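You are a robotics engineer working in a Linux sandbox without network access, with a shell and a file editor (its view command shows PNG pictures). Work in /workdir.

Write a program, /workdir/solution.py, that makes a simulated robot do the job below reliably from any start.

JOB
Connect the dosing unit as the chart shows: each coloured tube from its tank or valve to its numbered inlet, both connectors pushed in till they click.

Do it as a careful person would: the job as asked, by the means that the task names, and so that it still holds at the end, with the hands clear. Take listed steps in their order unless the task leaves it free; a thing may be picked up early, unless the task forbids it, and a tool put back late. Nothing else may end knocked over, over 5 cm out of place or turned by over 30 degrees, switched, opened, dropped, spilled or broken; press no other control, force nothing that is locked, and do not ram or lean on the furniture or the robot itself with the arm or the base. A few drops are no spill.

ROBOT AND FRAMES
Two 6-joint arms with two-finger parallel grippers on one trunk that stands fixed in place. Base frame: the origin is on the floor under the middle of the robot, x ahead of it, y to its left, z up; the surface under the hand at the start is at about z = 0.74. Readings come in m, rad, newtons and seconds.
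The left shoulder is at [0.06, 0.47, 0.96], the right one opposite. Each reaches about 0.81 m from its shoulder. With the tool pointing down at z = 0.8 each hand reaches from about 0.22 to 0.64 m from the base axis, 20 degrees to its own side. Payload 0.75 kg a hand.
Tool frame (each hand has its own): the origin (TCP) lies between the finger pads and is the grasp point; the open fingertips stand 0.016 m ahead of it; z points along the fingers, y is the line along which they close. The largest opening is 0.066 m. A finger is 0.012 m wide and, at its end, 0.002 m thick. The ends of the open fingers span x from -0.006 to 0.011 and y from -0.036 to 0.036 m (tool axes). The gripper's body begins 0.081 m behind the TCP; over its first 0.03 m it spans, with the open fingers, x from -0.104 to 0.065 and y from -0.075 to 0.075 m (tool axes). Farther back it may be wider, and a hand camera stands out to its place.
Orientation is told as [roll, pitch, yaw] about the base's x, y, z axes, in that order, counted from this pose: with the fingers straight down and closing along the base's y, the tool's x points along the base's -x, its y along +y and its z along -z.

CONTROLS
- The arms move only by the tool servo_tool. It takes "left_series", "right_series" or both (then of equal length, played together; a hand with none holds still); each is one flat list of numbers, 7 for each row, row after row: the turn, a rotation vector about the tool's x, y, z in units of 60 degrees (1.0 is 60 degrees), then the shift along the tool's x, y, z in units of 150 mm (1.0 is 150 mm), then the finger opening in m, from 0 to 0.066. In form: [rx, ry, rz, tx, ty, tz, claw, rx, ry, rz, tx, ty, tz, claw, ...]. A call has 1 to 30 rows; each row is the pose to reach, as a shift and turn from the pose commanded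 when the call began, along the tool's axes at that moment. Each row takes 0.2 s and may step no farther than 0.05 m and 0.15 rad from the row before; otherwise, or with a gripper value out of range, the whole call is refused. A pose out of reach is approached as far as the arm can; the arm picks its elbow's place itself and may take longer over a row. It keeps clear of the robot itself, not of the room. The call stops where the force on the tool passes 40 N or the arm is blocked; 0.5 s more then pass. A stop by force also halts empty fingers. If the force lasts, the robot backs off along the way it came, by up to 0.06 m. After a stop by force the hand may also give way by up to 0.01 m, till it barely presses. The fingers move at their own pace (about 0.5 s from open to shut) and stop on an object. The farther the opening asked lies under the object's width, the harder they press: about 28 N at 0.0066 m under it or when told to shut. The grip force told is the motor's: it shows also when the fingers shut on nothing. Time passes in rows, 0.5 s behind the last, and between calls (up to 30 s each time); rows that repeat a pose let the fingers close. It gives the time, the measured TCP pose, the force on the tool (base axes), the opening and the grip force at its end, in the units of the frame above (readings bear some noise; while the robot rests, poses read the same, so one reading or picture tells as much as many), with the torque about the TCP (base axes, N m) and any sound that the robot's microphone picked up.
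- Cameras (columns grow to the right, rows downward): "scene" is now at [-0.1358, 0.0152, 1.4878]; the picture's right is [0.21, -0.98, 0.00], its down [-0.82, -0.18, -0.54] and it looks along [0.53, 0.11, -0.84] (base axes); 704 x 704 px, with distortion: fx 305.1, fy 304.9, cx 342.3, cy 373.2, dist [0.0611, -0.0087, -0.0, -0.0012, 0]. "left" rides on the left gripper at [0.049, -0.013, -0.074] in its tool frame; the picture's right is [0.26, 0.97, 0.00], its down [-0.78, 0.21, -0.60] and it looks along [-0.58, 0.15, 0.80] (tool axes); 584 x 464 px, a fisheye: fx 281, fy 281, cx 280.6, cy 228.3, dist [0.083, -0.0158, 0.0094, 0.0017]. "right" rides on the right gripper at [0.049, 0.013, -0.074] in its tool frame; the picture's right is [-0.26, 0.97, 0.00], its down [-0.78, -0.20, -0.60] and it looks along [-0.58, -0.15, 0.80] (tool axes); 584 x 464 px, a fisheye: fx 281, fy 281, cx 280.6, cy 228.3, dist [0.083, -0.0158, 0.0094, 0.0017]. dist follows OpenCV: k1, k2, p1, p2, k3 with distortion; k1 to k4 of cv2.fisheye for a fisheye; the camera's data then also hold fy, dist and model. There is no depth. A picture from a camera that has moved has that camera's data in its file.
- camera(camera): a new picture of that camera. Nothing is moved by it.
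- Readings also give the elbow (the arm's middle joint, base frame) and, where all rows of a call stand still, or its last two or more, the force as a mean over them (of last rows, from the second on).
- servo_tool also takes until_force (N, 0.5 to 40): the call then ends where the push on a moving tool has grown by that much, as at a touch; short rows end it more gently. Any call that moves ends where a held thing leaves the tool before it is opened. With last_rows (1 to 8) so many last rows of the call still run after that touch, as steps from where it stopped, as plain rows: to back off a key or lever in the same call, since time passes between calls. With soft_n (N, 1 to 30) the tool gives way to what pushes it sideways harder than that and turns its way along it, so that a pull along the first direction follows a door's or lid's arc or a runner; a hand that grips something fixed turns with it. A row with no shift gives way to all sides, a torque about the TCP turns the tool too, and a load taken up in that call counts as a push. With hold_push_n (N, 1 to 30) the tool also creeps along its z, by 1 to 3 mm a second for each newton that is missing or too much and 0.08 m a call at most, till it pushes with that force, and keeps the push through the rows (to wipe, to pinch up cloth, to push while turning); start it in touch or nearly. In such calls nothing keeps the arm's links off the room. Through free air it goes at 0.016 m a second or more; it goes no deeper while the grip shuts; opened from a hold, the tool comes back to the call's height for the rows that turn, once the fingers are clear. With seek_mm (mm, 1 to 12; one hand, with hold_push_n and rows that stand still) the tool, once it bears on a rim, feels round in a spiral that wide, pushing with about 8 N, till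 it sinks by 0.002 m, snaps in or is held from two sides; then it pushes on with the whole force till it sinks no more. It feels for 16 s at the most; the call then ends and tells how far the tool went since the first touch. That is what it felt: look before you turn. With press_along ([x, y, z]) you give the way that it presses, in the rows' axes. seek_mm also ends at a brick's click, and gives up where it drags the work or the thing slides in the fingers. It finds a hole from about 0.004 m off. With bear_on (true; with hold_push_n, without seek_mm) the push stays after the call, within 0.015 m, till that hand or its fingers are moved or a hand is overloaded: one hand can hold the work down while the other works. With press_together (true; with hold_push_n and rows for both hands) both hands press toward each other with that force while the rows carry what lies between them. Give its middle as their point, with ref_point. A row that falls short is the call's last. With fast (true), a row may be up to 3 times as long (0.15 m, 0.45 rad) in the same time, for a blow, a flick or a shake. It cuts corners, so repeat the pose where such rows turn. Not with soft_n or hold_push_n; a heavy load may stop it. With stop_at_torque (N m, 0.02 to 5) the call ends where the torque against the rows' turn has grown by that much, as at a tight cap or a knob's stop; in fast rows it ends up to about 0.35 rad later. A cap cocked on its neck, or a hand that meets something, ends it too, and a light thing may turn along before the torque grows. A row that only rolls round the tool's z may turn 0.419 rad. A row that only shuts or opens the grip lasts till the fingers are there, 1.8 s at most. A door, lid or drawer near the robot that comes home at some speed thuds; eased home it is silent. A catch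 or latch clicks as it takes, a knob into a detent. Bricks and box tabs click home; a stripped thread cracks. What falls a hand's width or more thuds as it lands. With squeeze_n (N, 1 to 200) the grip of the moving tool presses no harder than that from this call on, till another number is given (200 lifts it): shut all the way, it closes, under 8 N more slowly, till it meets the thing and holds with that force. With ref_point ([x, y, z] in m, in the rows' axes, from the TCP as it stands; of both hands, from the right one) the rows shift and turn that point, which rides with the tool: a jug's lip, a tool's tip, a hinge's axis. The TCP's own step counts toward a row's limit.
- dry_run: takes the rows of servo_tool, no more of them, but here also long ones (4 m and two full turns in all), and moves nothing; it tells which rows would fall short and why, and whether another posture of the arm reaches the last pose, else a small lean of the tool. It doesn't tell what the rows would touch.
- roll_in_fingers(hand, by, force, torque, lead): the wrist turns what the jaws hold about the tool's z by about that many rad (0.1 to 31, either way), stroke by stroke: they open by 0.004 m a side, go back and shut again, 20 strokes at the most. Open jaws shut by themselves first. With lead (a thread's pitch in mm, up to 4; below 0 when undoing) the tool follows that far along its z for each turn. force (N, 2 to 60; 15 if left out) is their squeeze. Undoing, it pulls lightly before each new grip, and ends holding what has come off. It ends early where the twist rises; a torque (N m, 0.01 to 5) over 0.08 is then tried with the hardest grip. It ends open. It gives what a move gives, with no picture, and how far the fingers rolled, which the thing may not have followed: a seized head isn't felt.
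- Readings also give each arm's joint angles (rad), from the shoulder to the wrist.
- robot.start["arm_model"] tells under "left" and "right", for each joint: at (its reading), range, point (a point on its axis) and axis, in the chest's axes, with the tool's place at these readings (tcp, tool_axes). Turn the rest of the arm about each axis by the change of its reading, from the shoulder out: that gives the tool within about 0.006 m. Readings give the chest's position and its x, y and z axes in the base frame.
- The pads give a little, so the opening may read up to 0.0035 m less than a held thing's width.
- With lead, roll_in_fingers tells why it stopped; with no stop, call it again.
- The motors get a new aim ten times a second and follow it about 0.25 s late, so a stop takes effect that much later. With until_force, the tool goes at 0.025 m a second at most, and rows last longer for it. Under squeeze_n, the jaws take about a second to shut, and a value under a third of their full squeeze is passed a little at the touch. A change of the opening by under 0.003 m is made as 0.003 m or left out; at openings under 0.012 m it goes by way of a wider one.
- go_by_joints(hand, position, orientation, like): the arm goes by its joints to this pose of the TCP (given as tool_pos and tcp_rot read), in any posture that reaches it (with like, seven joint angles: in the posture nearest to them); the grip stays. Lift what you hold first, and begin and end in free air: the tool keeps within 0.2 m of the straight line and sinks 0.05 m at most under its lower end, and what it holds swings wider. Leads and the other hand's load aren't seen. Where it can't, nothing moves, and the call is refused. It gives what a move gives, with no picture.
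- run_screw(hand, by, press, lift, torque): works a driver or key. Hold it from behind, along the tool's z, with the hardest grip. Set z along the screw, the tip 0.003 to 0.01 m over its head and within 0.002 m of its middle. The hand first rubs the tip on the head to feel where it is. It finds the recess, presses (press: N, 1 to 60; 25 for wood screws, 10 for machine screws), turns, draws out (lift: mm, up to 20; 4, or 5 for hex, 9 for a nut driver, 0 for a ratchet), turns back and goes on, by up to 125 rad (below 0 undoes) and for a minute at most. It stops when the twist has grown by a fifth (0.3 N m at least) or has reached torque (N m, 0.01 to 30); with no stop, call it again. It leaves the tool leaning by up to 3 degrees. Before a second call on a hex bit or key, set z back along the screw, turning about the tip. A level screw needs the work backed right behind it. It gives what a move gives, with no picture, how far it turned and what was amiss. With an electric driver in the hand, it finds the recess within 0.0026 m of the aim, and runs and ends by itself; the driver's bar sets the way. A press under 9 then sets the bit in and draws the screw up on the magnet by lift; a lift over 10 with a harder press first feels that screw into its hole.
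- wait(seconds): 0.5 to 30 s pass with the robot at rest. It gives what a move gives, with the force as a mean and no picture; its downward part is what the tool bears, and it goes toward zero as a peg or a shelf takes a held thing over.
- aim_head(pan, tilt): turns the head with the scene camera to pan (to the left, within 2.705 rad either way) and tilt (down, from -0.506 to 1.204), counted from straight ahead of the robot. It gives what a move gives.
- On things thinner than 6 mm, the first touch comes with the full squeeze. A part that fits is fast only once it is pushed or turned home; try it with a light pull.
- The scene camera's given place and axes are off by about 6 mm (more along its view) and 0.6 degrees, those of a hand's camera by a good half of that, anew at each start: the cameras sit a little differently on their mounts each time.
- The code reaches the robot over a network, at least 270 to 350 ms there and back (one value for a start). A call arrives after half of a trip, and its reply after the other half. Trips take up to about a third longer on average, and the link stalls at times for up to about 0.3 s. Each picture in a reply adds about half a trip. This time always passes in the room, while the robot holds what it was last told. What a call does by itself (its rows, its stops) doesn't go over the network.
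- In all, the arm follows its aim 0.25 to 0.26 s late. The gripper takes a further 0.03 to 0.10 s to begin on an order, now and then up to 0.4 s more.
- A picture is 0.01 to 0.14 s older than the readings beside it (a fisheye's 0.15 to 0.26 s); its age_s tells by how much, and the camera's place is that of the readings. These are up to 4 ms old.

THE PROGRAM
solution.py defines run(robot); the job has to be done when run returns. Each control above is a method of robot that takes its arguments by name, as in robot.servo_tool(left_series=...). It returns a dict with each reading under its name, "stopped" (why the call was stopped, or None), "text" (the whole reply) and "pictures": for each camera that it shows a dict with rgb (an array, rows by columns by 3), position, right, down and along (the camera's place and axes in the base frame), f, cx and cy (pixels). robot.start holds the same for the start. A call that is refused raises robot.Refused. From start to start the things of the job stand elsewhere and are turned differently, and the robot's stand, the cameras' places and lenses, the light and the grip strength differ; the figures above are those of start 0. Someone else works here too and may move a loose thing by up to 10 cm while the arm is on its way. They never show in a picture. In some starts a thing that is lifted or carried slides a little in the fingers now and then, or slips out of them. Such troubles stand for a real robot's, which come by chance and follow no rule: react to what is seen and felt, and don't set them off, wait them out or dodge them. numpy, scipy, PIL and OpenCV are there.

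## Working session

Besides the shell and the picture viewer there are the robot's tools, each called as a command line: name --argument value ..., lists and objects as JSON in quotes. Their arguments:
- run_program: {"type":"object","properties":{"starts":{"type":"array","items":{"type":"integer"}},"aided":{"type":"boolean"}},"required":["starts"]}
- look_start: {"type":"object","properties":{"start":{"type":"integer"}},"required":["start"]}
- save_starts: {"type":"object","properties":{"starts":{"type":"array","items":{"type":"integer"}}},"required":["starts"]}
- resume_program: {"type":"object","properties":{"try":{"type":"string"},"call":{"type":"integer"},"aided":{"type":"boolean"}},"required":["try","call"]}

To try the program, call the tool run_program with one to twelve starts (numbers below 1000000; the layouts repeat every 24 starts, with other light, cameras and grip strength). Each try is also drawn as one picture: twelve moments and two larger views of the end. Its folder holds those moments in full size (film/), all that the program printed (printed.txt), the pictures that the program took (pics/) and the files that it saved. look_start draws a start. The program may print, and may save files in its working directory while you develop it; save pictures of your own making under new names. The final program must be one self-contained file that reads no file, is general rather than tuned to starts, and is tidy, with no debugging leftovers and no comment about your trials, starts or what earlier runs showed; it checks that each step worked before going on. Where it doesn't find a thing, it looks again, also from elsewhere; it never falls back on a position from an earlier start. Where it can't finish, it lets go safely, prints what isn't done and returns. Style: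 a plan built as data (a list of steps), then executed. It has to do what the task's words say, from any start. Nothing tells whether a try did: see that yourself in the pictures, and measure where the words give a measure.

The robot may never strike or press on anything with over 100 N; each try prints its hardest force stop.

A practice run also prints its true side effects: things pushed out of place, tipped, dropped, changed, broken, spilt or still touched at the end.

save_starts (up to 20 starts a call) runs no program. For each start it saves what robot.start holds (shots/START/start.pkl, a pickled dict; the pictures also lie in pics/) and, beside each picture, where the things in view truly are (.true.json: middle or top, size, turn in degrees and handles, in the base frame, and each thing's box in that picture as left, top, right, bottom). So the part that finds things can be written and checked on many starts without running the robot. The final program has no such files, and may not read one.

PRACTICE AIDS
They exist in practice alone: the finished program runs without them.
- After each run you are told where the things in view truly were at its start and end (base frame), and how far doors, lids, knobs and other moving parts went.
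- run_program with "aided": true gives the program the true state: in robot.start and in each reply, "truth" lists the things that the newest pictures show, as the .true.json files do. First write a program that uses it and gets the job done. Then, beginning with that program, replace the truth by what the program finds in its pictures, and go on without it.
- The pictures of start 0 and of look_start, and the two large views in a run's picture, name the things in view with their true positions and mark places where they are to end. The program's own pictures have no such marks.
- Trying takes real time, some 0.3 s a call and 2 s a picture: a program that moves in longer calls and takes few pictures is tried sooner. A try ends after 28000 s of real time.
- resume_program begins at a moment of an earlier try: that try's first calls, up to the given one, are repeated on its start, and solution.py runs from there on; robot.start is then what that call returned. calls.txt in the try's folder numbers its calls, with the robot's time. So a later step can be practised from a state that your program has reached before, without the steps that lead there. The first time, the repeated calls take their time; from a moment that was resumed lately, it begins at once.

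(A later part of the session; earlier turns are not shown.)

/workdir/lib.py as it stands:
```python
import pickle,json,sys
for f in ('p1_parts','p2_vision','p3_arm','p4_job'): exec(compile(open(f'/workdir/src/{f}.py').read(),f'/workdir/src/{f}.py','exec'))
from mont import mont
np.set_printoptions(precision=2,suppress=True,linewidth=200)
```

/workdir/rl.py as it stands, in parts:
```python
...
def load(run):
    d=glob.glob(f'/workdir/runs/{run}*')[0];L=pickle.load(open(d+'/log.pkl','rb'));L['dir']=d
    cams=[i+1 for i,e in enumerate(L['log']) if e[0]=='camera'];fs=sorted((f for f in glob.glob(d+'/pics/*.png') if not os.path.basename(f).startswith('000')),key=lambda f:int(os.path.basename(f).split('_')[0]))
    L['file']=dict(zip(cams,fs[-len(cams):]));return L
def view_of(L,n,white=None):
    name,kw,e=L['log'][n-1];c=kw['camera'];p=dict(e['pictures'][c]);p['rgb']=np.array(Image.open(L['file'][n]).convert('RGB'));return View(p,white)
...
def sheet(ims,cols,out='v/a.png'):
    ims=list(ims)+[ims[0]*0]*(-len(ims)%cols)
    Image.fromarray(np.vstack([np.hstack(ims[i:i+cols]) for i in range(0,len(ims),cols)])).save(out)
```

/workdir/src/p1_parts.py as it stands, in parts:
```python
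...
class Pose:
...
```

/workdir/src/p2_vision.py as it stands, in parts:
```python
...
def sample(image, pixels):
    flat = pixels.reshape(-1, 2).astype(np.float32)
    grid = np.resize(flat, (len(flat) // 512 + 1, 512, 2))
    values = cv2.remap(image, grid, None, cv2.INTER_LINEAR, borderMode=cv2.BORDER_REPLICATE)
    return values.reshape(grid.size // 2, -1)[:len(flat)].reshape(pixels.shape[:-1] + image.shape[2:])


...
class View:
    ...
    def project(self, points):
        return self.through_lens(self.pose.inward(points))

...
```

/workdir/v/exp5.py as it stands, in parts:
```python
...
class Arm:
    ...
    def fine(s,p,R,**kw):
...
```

run_program --starts '[5,8,9,15]' --aided true

```text
start 5: the program ran to its end; ended at 631 s after 422 calls; force stops 1, the hardest at 40 N; side effects: none; picture: runs/018_start5/film.png
truly, at the start (base frame, m): green tube middle [0.331, -0.235, 0.745]; green connector middle [0.464, -0.243, 0.748], turned -104.0 degrees; green connector middle [0.448, -0.265, 0.748], turned -88.0 degrees; pink tube middle [0.325, 0.191, 0.743]; pink connector middle [0.458, 0.207, 0.748], turned -100.0 degrees; pink connector middle [0.445, 0.136, 0.748], turned -98.0 degrees; blue tube middle [0.281, 0.205, 0.745]; blue connector middle [0.323, 0.318, 0.748], turned -41.0 degrees; blue connector middle [0.379, 0.305, 0.749], turned -32.0 degrees; yellow tube middle [0.337, -0.156, 0.743]; yellow connector middle [0.444, -0.076, 0.748], turned -69.0 degrees; yellow connector middle [0.468, -0.142, 0.748], turned -69.0 degrees; purple tube middle [0.334, -0.016, 0.743]; purple connector middle [0.452, 0.046, 0.748], turned -78.0 degrees; purple connector middle [0.467, -0.025, 0.748], turned -78.0 degrees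; cup peg middle [0.416, -0.431, 0.792], turned -90.0 degrees
truly, at the end (base frame, m): green tube middle [0.394, -0.143, 0.765]; green connector middle [0.513, -0.037, 0.786], turned -89.0 degrees; green connector middle [0.513, -0.247, 0.786], turned -90.0 degrees; pink tube middle [0.4, 0.134, 0.763]; pink connector middle [0.513, 0.255, 0.786], turned -90.0 degrees; pink connector middle [0.513, 0.006, 0.786], turned -92.0 degrees; blue tube middle [0.4, 0.21, 0.763]; blue connector middle [0.513, 0.335, 0.786], turned -90.0 degrees; blue connector middle [0.513, 0.089, 0.786], turned -90.0 degrees; yellow tube middle [0.395, -0.061, 0.761]; yellow connector middle [0.513, 0.047, 0.786], turned -91.0 degrees; yellow connector middle [0.513, -0.16, 0.786], turned -90.0 degrees; purple tube middle [0.406, 0.057, 0.765]; purple connector middle [0.513, 0.168, 0.786], turned -90.0 degrees; purple connector middle [0.512, -0.079, 0.786], turned -91.0 degrees; cup peg middle [0.416, -0.431, 0.792], turned -90.0 degrees
Setback: the fingers do not hold the yellow barrel.
Setback: the left arm was stopped.
END calls 422 t 630.4 cpu 27.677618657

start 8: the program ran to its end; ended at 947 s after 649 calls; force stops 4, the hardest at 46 N; side effects: none; picture: runs/018_start8/film.png
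truly, at the start (base frame, m): green tube middle [0.295, -0.16, 0.743]; green connector middle [0.425, -0.131, 0.748], turned -93.0 degrees; green connector middle [0.421, -0.203, 0.748], turned -93.0 degrees; pink tube middle [0.324, 0.179, 0.743]; pink connector middle [0.45, 0.222, 0.748], turned -86.0 degrees; pink connector middle [0.455, 0.15, 0.748], turned -86.0 degrees; blue tube middle [0.307, 0.363, 0.743]; blue connector middle [0.43, 0.416, 0.748], turned -82.0 degrees; blue connector middle [0.439, 0.344, 0.748], turned -82.0 degrees; yellow tube middle [0.325, 0.035, 0.745]; yellow connector middle [0.452, 0.078, 0.748], turned -87.0 degrees; yellow connector middle [0.455, 0.006, 0.748], turned -87.0 degrees; purple tube middle [0.313, 0.073, 0.743]; purple connector middle [0.44, 0.115, 0.748], turned -87.0 degrees; purple connector middle [0.443, 0.043, 0.748], turned -89.0 degrees; cup peg middle [0.416, -0.381, 0.792], turned -90.0 degrees
truly, at the end (base frame, m): green tube middle [0.4, -0.098, 0.767]; green connector middle [0.513, 0.013, 0.786], turned -90.0 degrees; green connector middle [0.513, -0.197, 0.786], turned -90.0 degrees; pink tube middle [0.4, 0.182, 0.765]; pink connector middle [0.513, 0.305, 0.786], turned -89.0 degrees; pink connector middle [0.513, 0.056, 0.786], turned -91.0 degrees; blue tube middle [0.4, 0.263, 0.763]; blue connector middle [0.513, 0.385, 0.786], turned -90.0 degrees; blue connector middle [0.513, 0.139, 0.786], turned -90.0 degrees; yellow tube middle [0.376, 0.068, 0.753]; yellow connector middle [0.513, 0.097, 0.786], turned -90.0 degrees; yellow connector middle [0.486, -0.015, 0.748], turned -110.0 degrees; purple tube middle [0.406, 0.096, 0.762]; purple connector middle [0.513, 0.218, 0.786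], turned -89.0 degrees; purple connector middle [0.512, -0.029, 0.786], turned -90.0 degrees; cup peg middle [0.416, -0.381, 0.792], turned -90.0 degrees
Setback: the pink connector is not where it was seen.
Setback: the right arm was stopped.
Setback: the right arm was stopped.
Setback: the yellow connector is not where it was seen.
Setback: the yellow connector is not where it was seen.
Setback: the yellow connector is not where it was seen.
Setback: the right arm was stopped.
Setback: the yellow connector is not where it was seen.
Setback: the yellow connector is not where it was seen.
Setback: the left arm was stopped.
Setback: the green connector is not where it was seen.
Not done: the yellow tube is not clicked into DISH SOAP.
END calls 649 t 946.6 cpu 43.119851829

start 9: the program ran to its end; ended at 828 s after 468 calls; force stops 0; side effects: none; picture: runs/018_start9/film.png
truly, at the start (base frame, m): green tube middle [0.289, -0.256, 0.743]; green connector middle [0.42, -0.232, 0.748], turned -94.0 degrees; green connector middle [0.412, -0.303, 0.748], turned -96.0 degrees; pink tube middle [0.33, 0.125, 0.743]; pink connector middle [0.445, 0.192, 0.748], turned -76.0 degrees; pink connector middle [0.463, 0.123, 0.748], turned -75.0 degrees; blue tube middle [0.327, 0.345, 0.743]; blue connector middle [0.459, 0.322, 0.748], turned -116.0 degrees; blue connector middle [0.427, 0.257, 0.748], turned -116.0 degrees; yellow tube middle [0.348, -0.168, 0.745]; yellow connector middle [0.471, -0.126, 0.748], turned -87.0 degrees; yellow connector middle [0.481, -0.193, 0.748], turned -89.0 degrees; purple tube middle [0.302, 0.013, 0.746]; purple connector middle [0.417, 0.048, 0.75], turned 116.0 degrees; purple connector middle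 [0.417, -0.023, 0.748], turned 66.0 degrees; cup peg middle [0.416, -0.431, 0.792], turned -90.0 degrees
truly, at the end (base frame, m): green tube middle [0.395, -0.128, 0.767]; green connector middle [0.513, -0.037, 0.786], turned -89.0 degrees; pink tube middle [0.401, 0.132, 0.761]; pink connector middle [0.513, 0.255, 0.786], turned -90.0 degrees; pink connector middle [0.513, 0.006, 0.786], turned -91.0 degrees; blue tube middle [0.4, 0.212, 0.763]; blue connector middle [0.513, 0.335, 0.786], turned -90.0 degrees; blue connector middle [0.513, 0.089, 0.786], turned -90.0 degrees; yellow tube middle [0.365, -0.134, 0.759]; yellow connector middle [0.403, 0.017, 0.756], turned -46.0 degrees; yellow connector middle [0.513, -0.16, 0.786], turned -90.0 degrees; purple tube middle [0.424, 0.029, 0.772]; purple connector middle [0.513, 0.168, 0.786], turned 91.0 degrees; purple connector middle [0.513, -0.079, 0.786], turned 90.0 degrees; push cap middle [0.306, 0.53, 0.758], turned -90.0 degrees; return spring middle [0.386, 0.51, 0.751], turned -90.0 degrees
Setback: the purple connector has swung in the fingers.
Setback: the right arm was stopped.
Setback: the left arm was stopped.
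Setback: the yellow connector is not where it was seen.
Stopped: the right arm was stopped.
Not done: the yellow tube is not clicked into inlet 2.
END calls 468 t 828.1 cpu 33.196060292

start 15: the program ran to its end; ended at 630 s after 424 calls; force stops 0; side effects: none; picture: runs/018_start15/film.png
truly, at the start (base frame, m): green tube middle [0.326, -0.356, 0.743]; green connector middle [0.453, -0.317, 0.748], turned -89.0 degrees; green connector middle [0.455, -0.389, 0.748], turned -89.0 degrees; pink tube middle [0.327, 0.025, 0.745]; pink connector middle [0.448, 0.074, 0.748], turned -81.0 degrees; pink connector middle [0.457, 0.021, 0.748], turned -75.0 degrees; blue tube middle [0.312, 0.121, 0.745]; blue connector middle [0.419, 0.214, 0.748], turned -61.0 degrees; blue connector middle [0.434, 0.143, 0.748], turned -62.0 degrees; yellow tube middle [0.307, -0.134, 0.745]; yellow connector middle [0.444, -0.153, 0.748], turned -112.0 degrees; yellow connector middle [0.406, -0.216, 0.748], turned -110.0 degrees; purple tube middle [0.314, -0.102, 0.745]; purple connector middle [0.413, -0.027, 0.748], turned -73.0 degrees; purple connector middle [0.452, -0.083, 0.749], turned -69.0 degrees; cup peg middle [0.416, -0.531, 0.792], turned -90.0 degrees
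truly, at the end (base frame, m): green tube middle [0.394, -0.243, 0.764]; green connector middle [0.513, -0.137, 0.786], turned -89.0 degrees; green connector middle [0.513, -0.347, 0.786], turned -90.0 degrees; pink tube middle [0.4, 0.031, 0.763]; pink connector middle [0.513, 0.155, 0.786], turned -90.0 degrees; pink connector middle [0.513, -0.095, 0.786], turned -90.0 degrees; blue tube middle [0.399, 0.104, 0.769]; blue connector middle [0.513, 0.235, 0.786], turned -89.0 degrees; blue connector middle [0.513, -0.011, 0.786], turned -90.0 degrees; yellow tube middle [0.394, -0.158, 0.762]; yellow connector middle [0.513, -0.053, 0.786], turned -89.0 degrees; yellow connector middle [0.513, -0.26, 0.786], turned -90.0 degrees; purple tube middle [0.399, -0.056, 0.764]; purple connector middle [0.513, 0.068, 0.786], turned -89.0 degrees; purple connector middle [0.513, -0.179, 0.786], turned -90.0 degrees; push cap middle [0.306, 0.43, 0.758], turned -90.0 degrees
Setback: the right arm was stopped.
END calls 424 t 628.9 cpu 23.910629719
```

```bash
cd /workdir && cat > sm.py <<'E'
import sys,glob,re
# compact summary of debug.txt: one line per move
for d in sys.argv[1:]:
  for f in sorted(glob.glob(f'runs/{d}*/debug.txt')):
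    print('#####',f);line=''
    for l in open(f):
        l=l.rstrip()
        if l.startswith('== call'):
            if line: print(line)
            line='@'+l.split()[2]
        elif l.startswith('== MOVE'):
            l=re.sub(r'\s+',' ',l[8:]);l=re.sub(r'(\d)\.\d*(?=[ \]])(?=[^a-z]*\])',r'\1',l);line+=' '+l.replace('leans ','L').replace('cost ','c').replace('clutter ','k').replace('P ','P')+' |'
        elif 'push' in l and ('snap' in l): line+=' snap@'+'/'.join(l.split()[1:3]).replace('/0.0','')
        elif '!! heard' in l and 'snap' not in l: line+=' <'+' '.join(l.split()[2:])+'>'
        elif '!! stopped' in l: line+=' <STOP '+l.split()[2]+' '+re.sub(r'.*hand\): ','',l)[:42]+'>'
        elif 'SETBACK' in l: line+=' <'+l.split('SETBACK')[1][5:]+'>'
        elif 'push 0 0.0' in l and not line.endswith(' p'): line+=' p'
        elif ' seat ' in l and (float(l.split()[2][1:])<.8 or abs(float(re.search(r'at \[\s*(\S+)',l)[1])+13.6)>1.2): line+=' seat:'+l.split()[2]+'/'+re.search(r'at \[\s*(\S+)',l)[1]
    print(line)
E
python sm.py 018
```

```text
##### runs/018_start15/debug.txt
@27 blue [-107 309] WATER left P18 L0 0 c0.06 k0.0 | p snap@21/2.0
@62 yellow [-117 -121] DISH SOAPright P18 L0 0 c0.06 k0.0 | p snap@18
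@94 green [ -70 -294] FLOOR CLEANER right P12 L-10 0 c0.55 k0.0 | p snap@16
@127 pink [-70 174 ] HAND SOAPleft P18 L0 0 c0.06 k0.0 | p snap@18
@160 purple [-110 69] GLASS CLEANER left P18 L-10 0 c0.66 k0.0 | p snap@16
@191 green [ -67 -220] inlet 4 right P18 L0 0 c0.27 k0.0 | <STOP 199 the held thing left the tool; the commande> <right arm was stopped>
@205 blue [-31 216 ] inlet 1 left P24 L10 -20 c2.78 k0.5 | p snap@18/1.0
@241 purple [-20 13] inlet 5 right P18 L0 0 c3.51 k3.5 | p snap@16
@275 yellow [-51 13] inlet 2 right P18 L-20 0 c1.33 k0.0 | p snap@16
@322 pink [-64 111 ] inlet 3 left P18 L-10 -10 c4.02 k1 LAY DOWN [-120 78 -37] |
@336 green [ -46 -201] inlet 4 right P12 L10 0 c1.13 k0.1 | p snap@16
@367 pink [-109 73] inlet 3 right P18 L20 0 c2.01 k0.7 | p snap@18
@401
@424
##### runs/018_start5/debug.txt
@27 blue [-202 313 ] WATER left P18 L0 0 c0.13 k0.0 | p snap@16
@61 blue [-45 267] inlet 1 left P18 L0 0 c0.06 k0.0 | p snap@16
@93 purple [-72 41 ] GLASS CLEANER left P18 L0 0 c0.06 k0.0 | p snap@16
@127 pink [-65 201] HAND SOAPleft P18 L0 0 c0.06 k0.0 | p snap@16
@158 yellow [ -54 -146] DISH SOAPright P18 L-10 0 c1.25 k0.9 | p snap@16
@189 yellow [-77 -80 ] inlet 2 right P12 L0 0 c2.10 k0 LAY DOWN [-170 -27 -37] |
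@203 purple [-56 -26] inlet 5 right P18 L20 0 c1.29 k0.0 | p snap@14
@233 yellow [-154 -10 ] inlet 2 left P12 L-10 -10 c4.46 k3.5 | <245 thud> <fingers do not hold the yellow barrel>
@251 yellow [-25 21] inlet 2 left P18 L-20 -10 c2.00 k0.0 | <STOP 256 the force on the tool passed its limit at > <left arm was stopped> seat:q0.00/-13.1
@262 green [ -58 -248] inlet 4 right P18 L-20 10 c3.23 k1.5 | p snap@18
@299 green [ -75 -267] FLOOR CLEANER right P18 L0 0 c0.06 k0.0 | p snap@18
@331 yellow [-35 28] inlet 2 left P24 L-20 0 c2.53 k0.0 | p snap@18/1.0
@368 pink [-78 129] inlet 3 left P30 L10 -10 c3.29 k1.7 | p snap@16
@399
@422
##### runs/018_start8/debug.txt
@27 green [-106 -257 ] FLOOR CLEANER right P18 L0 0 c0.06 k0.0 | p snap@18
@64 blue [-96 359 ] WATER left P12 L10 0 c0.55 k0.0 | p snap@16
@100 purple [-83 -11] inlet 5 right P30 L10 0 c1.78 k0.0 | p snap@16
@135 pink [-69 95 ] inlet 3 left P18 L-10 -10 c1.10 k0.6 | p snap@16
@167 blue [-51 265 ] inlet 1 left P12 L0 0 c0.24 k0.0 | p snap@14
@197 pink [-71 166] HAND SOAPleft P18 L0 0 c0.06 k0.0 | <pink connector is not where it was seen>
@205 pink [-72 166] HAND SOAPleft P12 L0 0 c0.64 k0.0 | p snap@16
@236 purple [-83 60] GLASS CLEANER left P18 L0 0 c0.06 k0.0 | p snap@18
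@268 yellow [-69 27] inlet 2 left P12 L-10 0 c1.35 k0.8 | p snap@16
@299 green [ -75 -163] inlet 4 right P24 L0 20 c2.01 k0.0 | p snap@18/1.0
@367 yellow [-68 -49] DISH SOAPright P24 L10 0 c4.23 k3.8 | <STOP 379 the force on the tool passed its limit at > <right arm was stopped>
@385 yellow [-51 -62] DISH SOAPright P18 L10 0 c5.30 k3.8 | <STOP 388 the force on the tool passed its limit at > <right arm was stopped>
@394 yellow [-294 -351 ] DISH SOAPright P12 L0 0 c1.04 k0.0 | <yellow connector is not where it was seen> seat:q0.00/-13.1
@404 yellow [-295 408] DISH SOAPleft P12 L10 0 c5.28 k0 LAY DOWN [-170 -69 -37] | <yellow connector is not where it was seen>
@415 yellow [-22 47] DISH SOAPleft P30 L0 0 c7.53 k3 LAY DOWN [-170 -69 -37] | <yellow connector is not where it was seen>
@422 yellow [-294 -351] DISH SOAPright P30 L0 0 c1.53 k0.0 | <STOP 427 the force on the tool passed its limit at > <right arm was stopped> seat:q0.00/-13.1
@433 yellow [-44 -57] DISH SOAPright P24 L10 0 c7.08 k3.8 | <yellow connector is not where it was seen> seat:q0.00/-13.1
@443 yellow [-21 47] DISH SOAPleft P30 L0 0 c8.71 k3 LAY DOWN [-170 -69 -37] | <yellow connector is not where it was seen>
@475 seat:q0.99/-16.7 seat:q0.92/-15. seat:q0.00/-13.1
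@499 green [-16 -42 ] inlet 4 left P24 L-10 -10 c0.91 k3.0 IN PORT | p <STOP 526 the force on the tool passed its limit at > <left arm was stopped> <528 pop> seat:q0.00/-13.1
@533 green [-16 -42 ] inlet 4 left P30 L-10 -10 c1.49 k3.0 IN PORT | <green connector is not where it was seen>
@541 green [-65 -17] inlet 4 left P18 L-20 -20 c3.39 k0.0 | p snap@14
@599 seat:q0.92/-15.2
@648
##### runs/018_start9/debug.txt
@27 purple [-107 -28] inlet 5 right P18 L0 0 c0.31 k0.0 | <purple connector has swung in the fingers>
@46 green [-105 -237] inlet 4 right P12 L0 10 c0.60 k0.0 | p snap@14
@76 green [-114 -295] FLOOR CLEANER right P18 L0 0 c0.06 k0.0 | p snap@23/3.0
@113 pink [-59 117] inlet 3 left P24 L0 -10 c1.17 k0.0 | p snap@16
@145 purple [-75 -92 ] inlet 5 right P12 L0 0 c0.67 k0.0 | <STOP 153 the held thing left the tool; the commande> <right arm was stopped> seat:q0.00/-13.1
@159 blue [-67 316] WATER left P12 L20 0 c1.47 k0.0 | <STOP 167 the held thing left the tool; the commande> <left arm was stopped>
@173 blue [-98 251] inlet 1 left P18 L20 0 c1.29 k0.0 | p snap@14
@203 pink [-77 186] HAND SOAPleft P18 L0 0 c0.06 k0.0 | p snap@18
@237 blue [-69 308] WATER left P18 L-10 0 c1.31 k0.2 | p snap@16
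@268 purple [-74 -89] inlet 5 right P24 L10 0 c1.26 k0.0 | p snap@14
@299 yellow [ -39 -132] inlet 2 right P30 L0 0 c2.62 k0 LAY DOWN [-170 -27 -37] |
@313 yellow [ -21 -196] DISH SOAPright P18 L-10 0 c0.37 k0.0 | p snap@14
@343 purple [-57 -2] GLASS CLEANER right P30 L-20 0 c3.90 k0 LAY DOWN [-120 -6 -37] |
@361 purple [-119 -0] GLASS CLEANER left P18 L-20 0 c1.29 k0.0 | p snap@16
@392 yellow [-296 -351] inlet 2 right P12 L10 0 c3.43 k0 LAY DOWN [-170 -27 -37] | <yellow connector is not where it was seen>
@444 <STOP 466 the arm was blocked (forearm on the other >
```

```bash
cd /workdir && cat > scenes.py <<'E'
from rl import *
import sys
# scenes.py run call call ... : rectified top view of the scene pictures at these calls
L=load(sys.argv[1]);sc=[i+1 for i,e in enumerate(L['log']) if e[0]=='camera' and e[1]['camera']=='scene']
base=Pose(*list(L['snaps'].values())[0]['base'][1:]);ims=[]
for n in map(int,sys.argv[2:]):
    n=min(sc,key=lambda k:abs(k-n));v=view_of(L,n);v.pose=base@v.told
    x,y=np.meshgrid(np.arange(.06,-.30,-.001),np.arange(.44,-.40,-.001),indexing='ij')
    im=sample(v.rgb,v.project(np.stack([x,y,np.full_like(x,-.02)],-1)));im=(255*(im/255)**.8).astype(np.uint8);cv2.putText(im,str(n),(5,20),0,.7,(255,255,0),2);ims.append(im)
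sheet(ims,2)
E
python scenes.py 018_start8 27 135 268 299 367 385 433 648 && cp v/a.png v/b.png && python scenes.py 018_start9 27 46 299 313 343 392; grep -n "466\|STOP\|stopped" runs/018_start9/debug.txt | tail -3 | cut -c1-300; tail -8 runs/018_start9/calls.txt | cut -c1-200
```

```text
109:  !! stopped 167 stopped in row 6 (left hand): the held thing left the tool; the commanded pose is now the measured one
110:  !! SETBACK the left arm was stopped
273:  !! stopped 466 stopped in row 12 (right hand): the arm was blocked (forearm on the other arm); the commanded pose is now the measured one
461 806.5 s servo_tool
462 810.1 s servo_tool
463 811.6 s servo_tool
464 812.0 s camera
465 819.1 s servo_tool
466 822.9 s servo_tool
467 826.0 s servo_tool
468 828.1 s servo_tool
```

View /workdir/v/b.png

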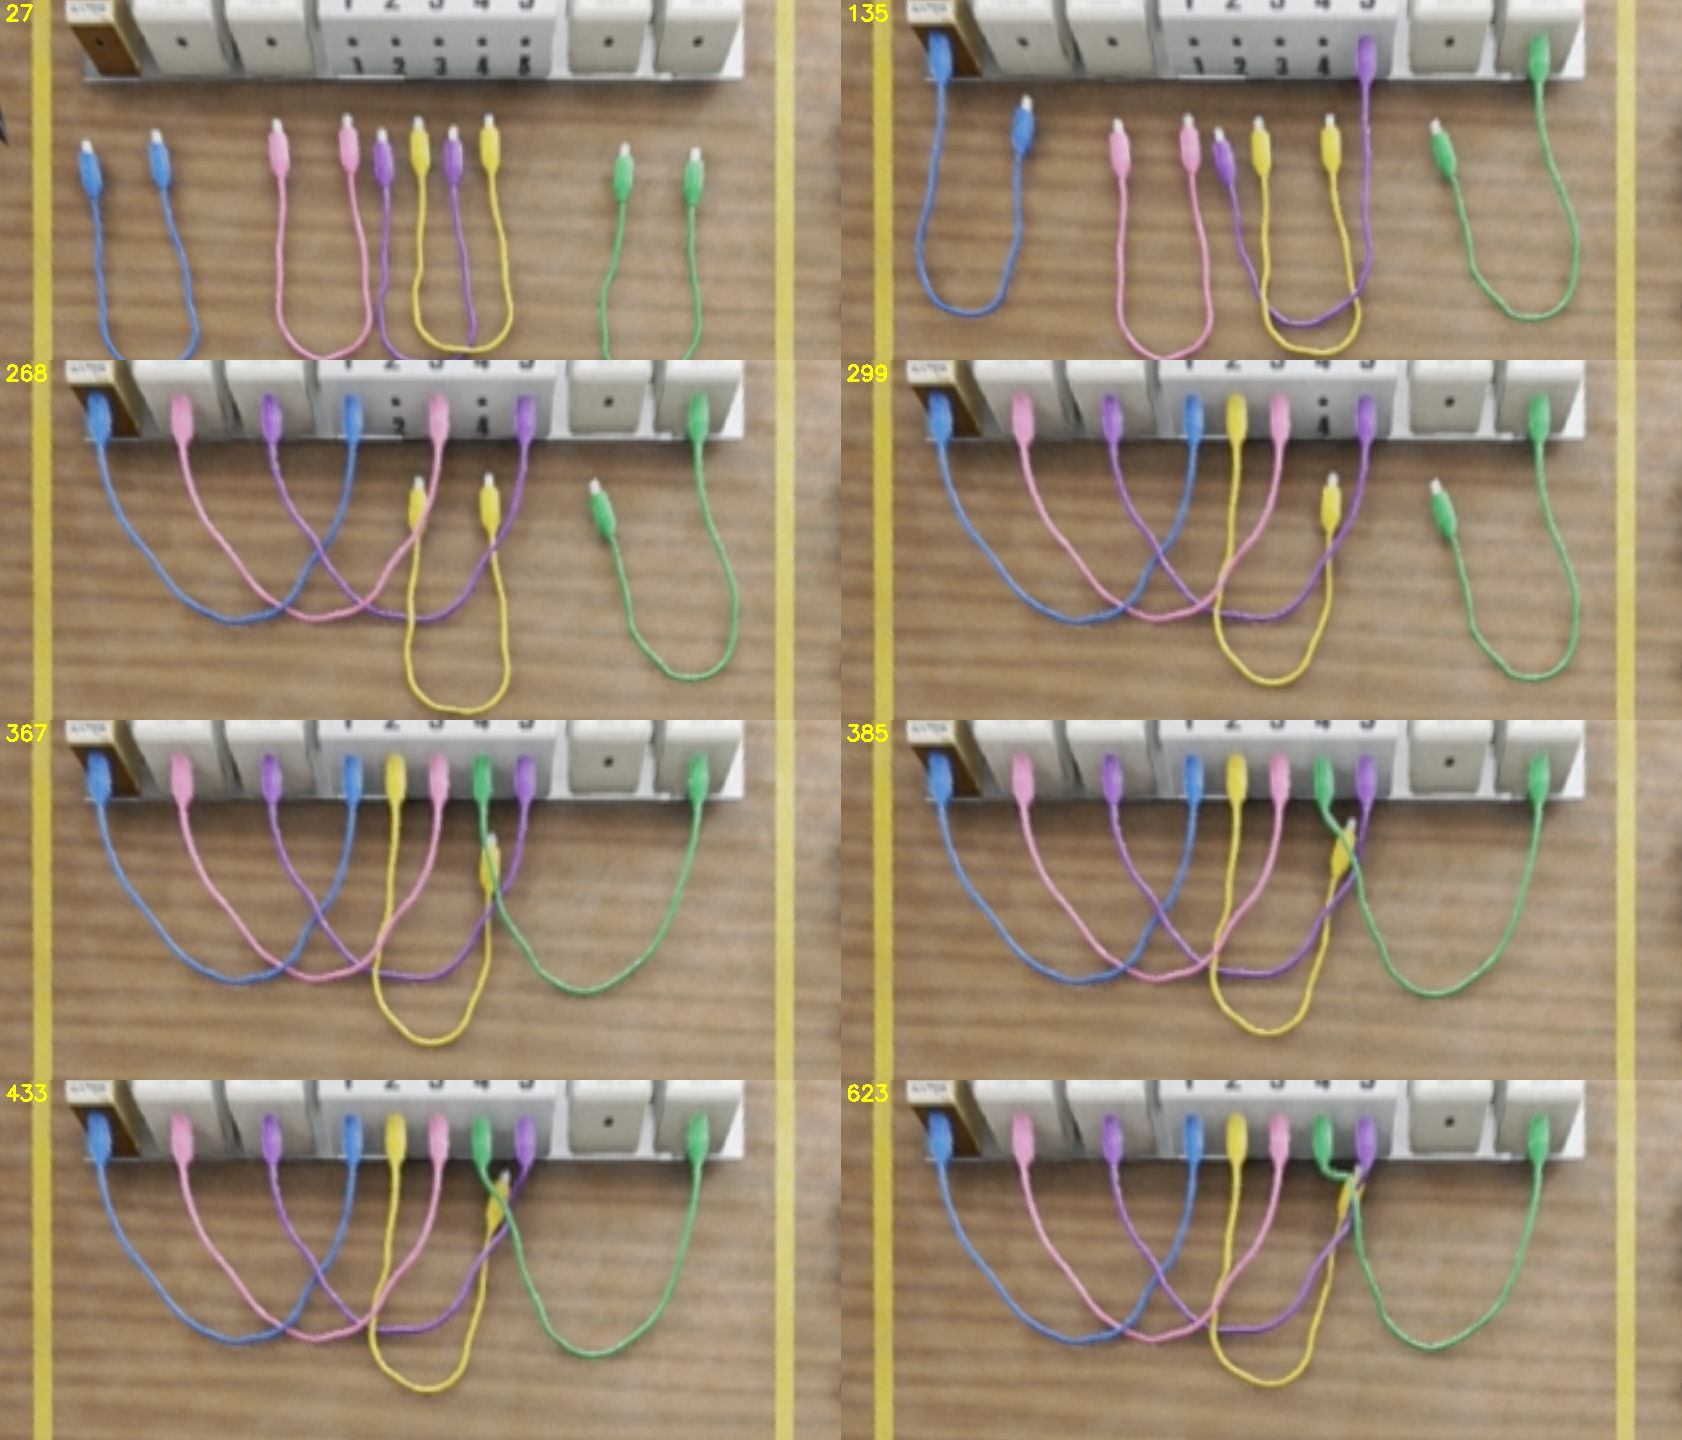

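View /workdir/v/a.png

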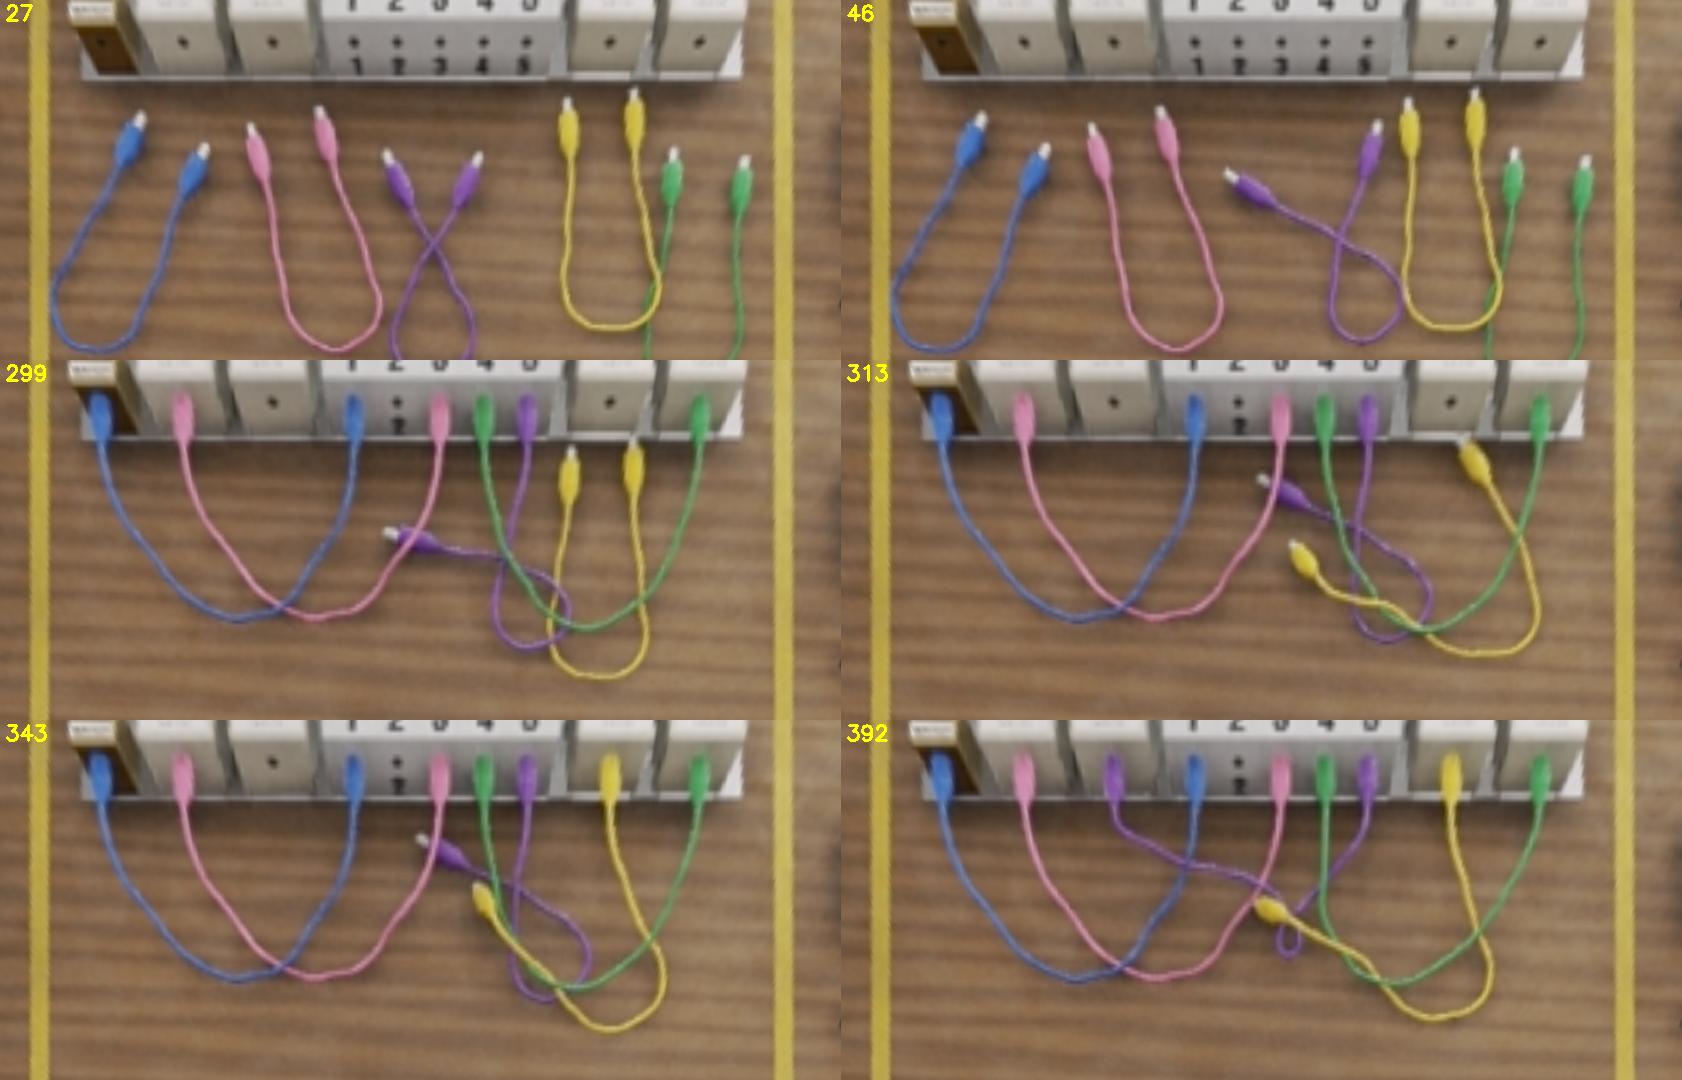

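```bash
cd /workdir
python - <<'E'
from rl import *
L=load('018_start9')
for n in range(456,469):
    name,kw,e=L['log'][n-1];print(n,name,[(k,len(v)//7) for k,v in kw.items() if 'series' in k],e.get('left_tool_pos'),e.get('right_tool_pos'),e.get('left_elbow'),e.get('right_elbow'), np.round(e.get('right_joint angles',0),2), (e.get('stopped') or '')[:20])
for r,ns in(('018_start8',(379,388,427,526)),('018_start5',(256,))):
  M=load(r)
  for n in ns:
    name,kw,e=M['log'][n-1];s='left' if 'left_series' in kw else 'right';print(r,n,e[s+'_tool_pos'],e[s+'_wrist_force'],e['stopped'][:30],len(kw[s+'_series'])//7)
T=[(i+1,x) for i,e in enumerate(L['log']) if e[0]=='camera' and i>390 for x in e[2]['truth'] if x['name']=='yellow connector' and x['centre'][0]<.5];print(T[0])
cams=[i+1 for i,e in enumerate(L['log']) if e[0]=='camera' and e[1]['camera']!='scene' and 395<i<445];print(cams)
E
grep -A12 "== call 197" runs/018_start8/debug.txt | cut -c1-170;grep -A8 "== call 251" runs/018_start5/debug.txt | cut -c1-170; grep -A10 "== call 27" runs/018_start9/debug.txt | cut -c1-170
```

```text
456 camera [] None None None None 0 
457 servo_tool [('right_series', 30)] [0.4905, 0.1715, 0.8552] [0.3545, -0.2079, 0.8402] [0.222, 0.342, 1.1858] [0.23, -0.3659, 1.1918] [ 0.55  0.52  0.    1.67  0.37  1.28 -1.62] 
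458 servo_tool [('right_series', 12)] [0.4906, 0.1715, 0.8549] [0.2453, -0.0064, 0.8829] [0.222, 0.342, 1.1858] [0.193, -0.2129, 1.06] [ 1.09  1.04  0.    0.55  0.28  2.03 -2.44] 
459 servo_tool [('left_series', 6)] [0.4891, 0.0935, 0.8532] [0.2456, -0.0053, 0.8823] [0.2319, 0.298, 1.1462] [0.1929, -0.213, 1.058] [ 1.09  1.05  0.    0.54  0.28  2.03 -2.44] 
460 camera [] None None None None 0 
461 servo_tool [('right_series', 30)] [0.4902, 0.093, 0.853] [0.3535, -0.2071, 0.8412] [0.2319, 0.2981, 1.1451] [0.229, -0.3648, 1.1921] [ 0.55  0.51  0.    1.67  0.37  1.29 -1.61] 
462 servo_tool [('right_series', 12)] [0.4904, 0.0928, 0.8529] [0.2452, -0.0053, 0.8824] [0.2319, 0.2981, 1.1451] [0.1932, -0.2119, 1.056] [ 1.09  1.05  0.    0.53  0.28  2.04 -2.44] 
463 servo_tool [('left_series', 6)] [0.4764, 0.0635, 0.8796] [0.2459, -0.0046, 0.8829] [0.2158, 0.2852, 1.148] [0.193, -0.2122, 1.055] [ 1.09  1.06  0.    0.52  0.28  2.04 -2.44] 
464 camera [] None None None None 0 
465 servo_tool [('right_series', 30)] [0.4671, 0.052, 0.8836] [0.3545, -0.2075, 0.8407] [0.21, 0.2818, 1.149] [0.23, -0.3651, 1.192] [ 0.55  0.52  0.    1.67  0.37  1.29 -1.62] 
466 servo_tool [('right_series', 12)] [0.473, 0.0572, 0.8861] [0.2471, -0.0073, 0.8807] [0.2119, 0.2839, 1.1498] [0.1939, -0.214, 1.0602] [ 1.09  1.04  0.    0.56  0.28  2.02 -2.44] stopped in row 12 (r
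467 servo_tool [('left_series', 11)] [0.2898, 0.4049, 1.0083] [0.2467, -0.0079, 0.8775] [-0.012, 0.4918, 1.256] [0.1939, -0.214, 1.0602] [ 1.09  1.04  0.    0.57  0.28  2.01 -2.44] 
468 servo_tool [('right_series', 22)] [0.2891, 0.4051, 1.0082] [0.2551, -0.0819, 0.8931] [-0.0129, 0.492, 1.2559] [0.1769, -0.257, 1.1451] [ 1.07  0.72  0.    1.11  0.09  1.82 -3.06] 
018_start8 379 [0.4483, -0.0124, 0.7962] [7.8, 6.4, -5.9] stopped in row 7 (right hand): 11
018_start8 388 [0.4658, -0.027, 0.764] [-4.6, -4.9, 9.0] stopped in row 10 (right hand) 10
018_start8 427 [0.2576, -0.3047, 0.7582] [-3.0, -2.0, 1.4] stopped in row 5 (right hand): 6
018_start8 526 [0.4907, 0.0241, 0.7925] [-5.2, 4.8, -2.0] stopped in row 7 (left hand):  9
018_start5 256 [0.4875, 0.028, 0.7614] [-1.7, 3.3, 2.5] stopped in row 5 (left hand):  5
(392, {'name': 'yellow connector', 'centre': [0.403, 0.017, 0.756], 'size': [0.017, 0.017, 0.058], 'yaw': -46.0, 'tilt': 62, 'foot_top_z': [0.735, 0.777]})
[398, 400, 402, 411, 415, 419, 423, 427, 431, 434, 436, 438, 440, 442, 444]
== call 197 t 270 loose ye(-68,-49,0) ye(-71,22,6) pi(-71,166,24) gr(-75,-163,16) pu(-83,60,12)
== MOVE pink [-71.9 166.6] HAND SOAP left P 18 leans 0 0 cost 0.06 clutter 0.0 
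  #199 sight q0.39 m1* at [-78.7 164.1 -43.2] ax [ 2.8 55.7] hand [ 0.4 -4.3 72. ] -59.4 ERR [-4.8 -1.9 -5.2] yaw -12.9 tilt 0
  !! SETBACK the pink connector is not where it was seen
== call 205 t 281 loose ye(-68,-49,0) ye(-71,22,6) pi(-72,166,24) gr(-75,-163,16) pu(-83,60,12)
== MOVE pink [-72.2 166.7] HAND SOAP left P 12 leans 0 0 cost 0.64 clutter 0.0 
  #207 sight q1.00 m1* at [-74.8 165.4 -37.2] ax [23.8 -0.8] hand [-2.2  0.3 70.4] 12.8 ERR [-0.9 -0.6  0.8] yaw -0.4 tilt 0
  #209 sight q0.98 m1* at [-74.6 165.7 -37.5] ax [23.9 -0.2] hand [-3.6  1.5 29.7] 11.5 ERR [-0.7 -0.3  0.5] yaw -0.4 tilt 0
  #211 sight q0.99 m1* at [-74.2 166.  -37.9] ax [23.8  0.1] hand [-3.3  0.2 12.7] 11.5 ERR [-0.3  0.   0.1] yaw -0.4 tilt 0
   grasp miss [-0.4  0.3  1.2] 0.0156
  #215 held q1.00 m1* at [-65.2 248.    0.3] ax [-0.4  0.8] hand [-3.1  0.1 12.1] 10.5 ERR [-0.3 -0.   0.3] yaw -0.4 tilt 0
  #217 held q0.98 m1* at [-49.8 249.6   0.2] ax [ 0.1 -0.2] hand [-3.   0.  11.9] 10.8 ERR [-0.9 -0.4  0.2] yaw 0.1 tilt -1
  #219 held q1.00 m0 at [-39.2 250.   -0.2] ax [-0.   0.1] hand [-3.   0.  11.9] 10.5 ERR [-0.3 -0.  -0.2] yaw -0.0 tilt -1
== call 251 t 374 loose ye(-25,21,35) pi(-78,129,-13) gr(-77,-270,0) gr(-58,-248,-13)
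== MOVE yellow [-25.9  21.8] inlet 2 left P 18 leans -20 -10 cost 2.00 clutter 0.0 
  #253 sight q0.99 m2 at [-30.9  20.6 -37.4] ax [34.9 -0.9] hand [ -0.1 -17.   53.5] 17.9 ERR [-1.  -0.4  0.6] yaw -0.4 tilt 0
  #255 sight q0.92 m1 at [-26.7  15.7 -37.5] ax [35.1 -0.2] hand [ -3.7 -11.3  27.7] 17.1 ERR [-0.8 -0.3  0.5] yaw -0.3 tilt 0
  !! stopped 256 stopped in row 5 (left hand): the force on the tool passed its limit at 40 N (the readings are from after the stop); the commanded pose is now the measur
  !! SETBACK the left arm was stopped
  #260 seat q0.00 m1 at [-13.1  42.    0. ] ax [0. 0.] hand [-44.5 -20.   23. ] 24.5 ERR [24.8 14.  38. ] yaw -42.0 tilt 0
== call 262 t 394 loose ye(-35,28,41) pi(-78,129,-12) gr(-77,-270,0) gr(-58,-248,-13)
== MOVE green [ -58.5 -248.5] inlet 4 right P 18 leans -20 10 cost 3.23 clutter 1.5 
== call 27 t 42 loose bl(-67,316,-23) bl(-98,251,-24) ye(-51,-131,0) ye(-41,-198,0) pi(-59,117,12) pi(-77,187,11) gr(-105,-237,0) gr(-113,-308,-5) pu(-106,43,24) pu(-107,
== MOVE purple [-107.7  -28.7] inlet 5 right P 18 leans 0 0 cost 0.31 clutter 0.0 
  #29 sight q1.00 m3* at [-108.8  -27.5  -37.4] ax [-23.9  -0.6] hand [-0.7  5.  65.3] 18.7 ERR [0.1 0.5 0.6] yaw -0.7 tilt 0
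  #31 sight q0.99 m2* at [-109.   -27.4  -37.5] ax [-23.9   0.1] hand [-2.8 -0.6 27.3] 17.1 ERR [-0.1  0.6  0.5] yaw -0.6 tilt 0
  #33 sight q0.99 m2* at [-108.5  -27.8  -38. ] ax [-23.8   0.3] hand [-4.1 -0.8 12.3] 17.9 ERR [0.4 0.2 0. ] yaw -0.5 tilt 0
   grasp miss [-1.4 -0.8  0.2] 0.0155
  #37 held q0.80 m1* at [-66.5 -82.9  -5. ] ax [-1.4 14.2] hand [-2.   0.4 15.1] 3.3 ERR [-2.6  0.1  2. ] yaw -2.4 tilt 28
  #39 held q0.88 m4* at [-50.1 -84.9  -1.4] ax [1.  6.2] hand [-2.   0.4 15.9] -3.4 ERR [-1.2  0.1  1.6] yaw -1.0 tilt 14
  !! SETBACK the purple connector has swung in the fingers
== call 46 t 78 loose bl(-98,251,-23) bl(-67,316,-24) ye(-41,-197,0) ye(-51,-131,0) pi(-59,117,12) pi(-78,187,12) gr(-105,-237,0) gr(-113,-308,-5) pu(-75,-92,-12) pu(-116
== MOVE green [-105.1 -237.2] inlet 4 right P 12 leans 0 10 cost 0.60 clutter 0.0 
```

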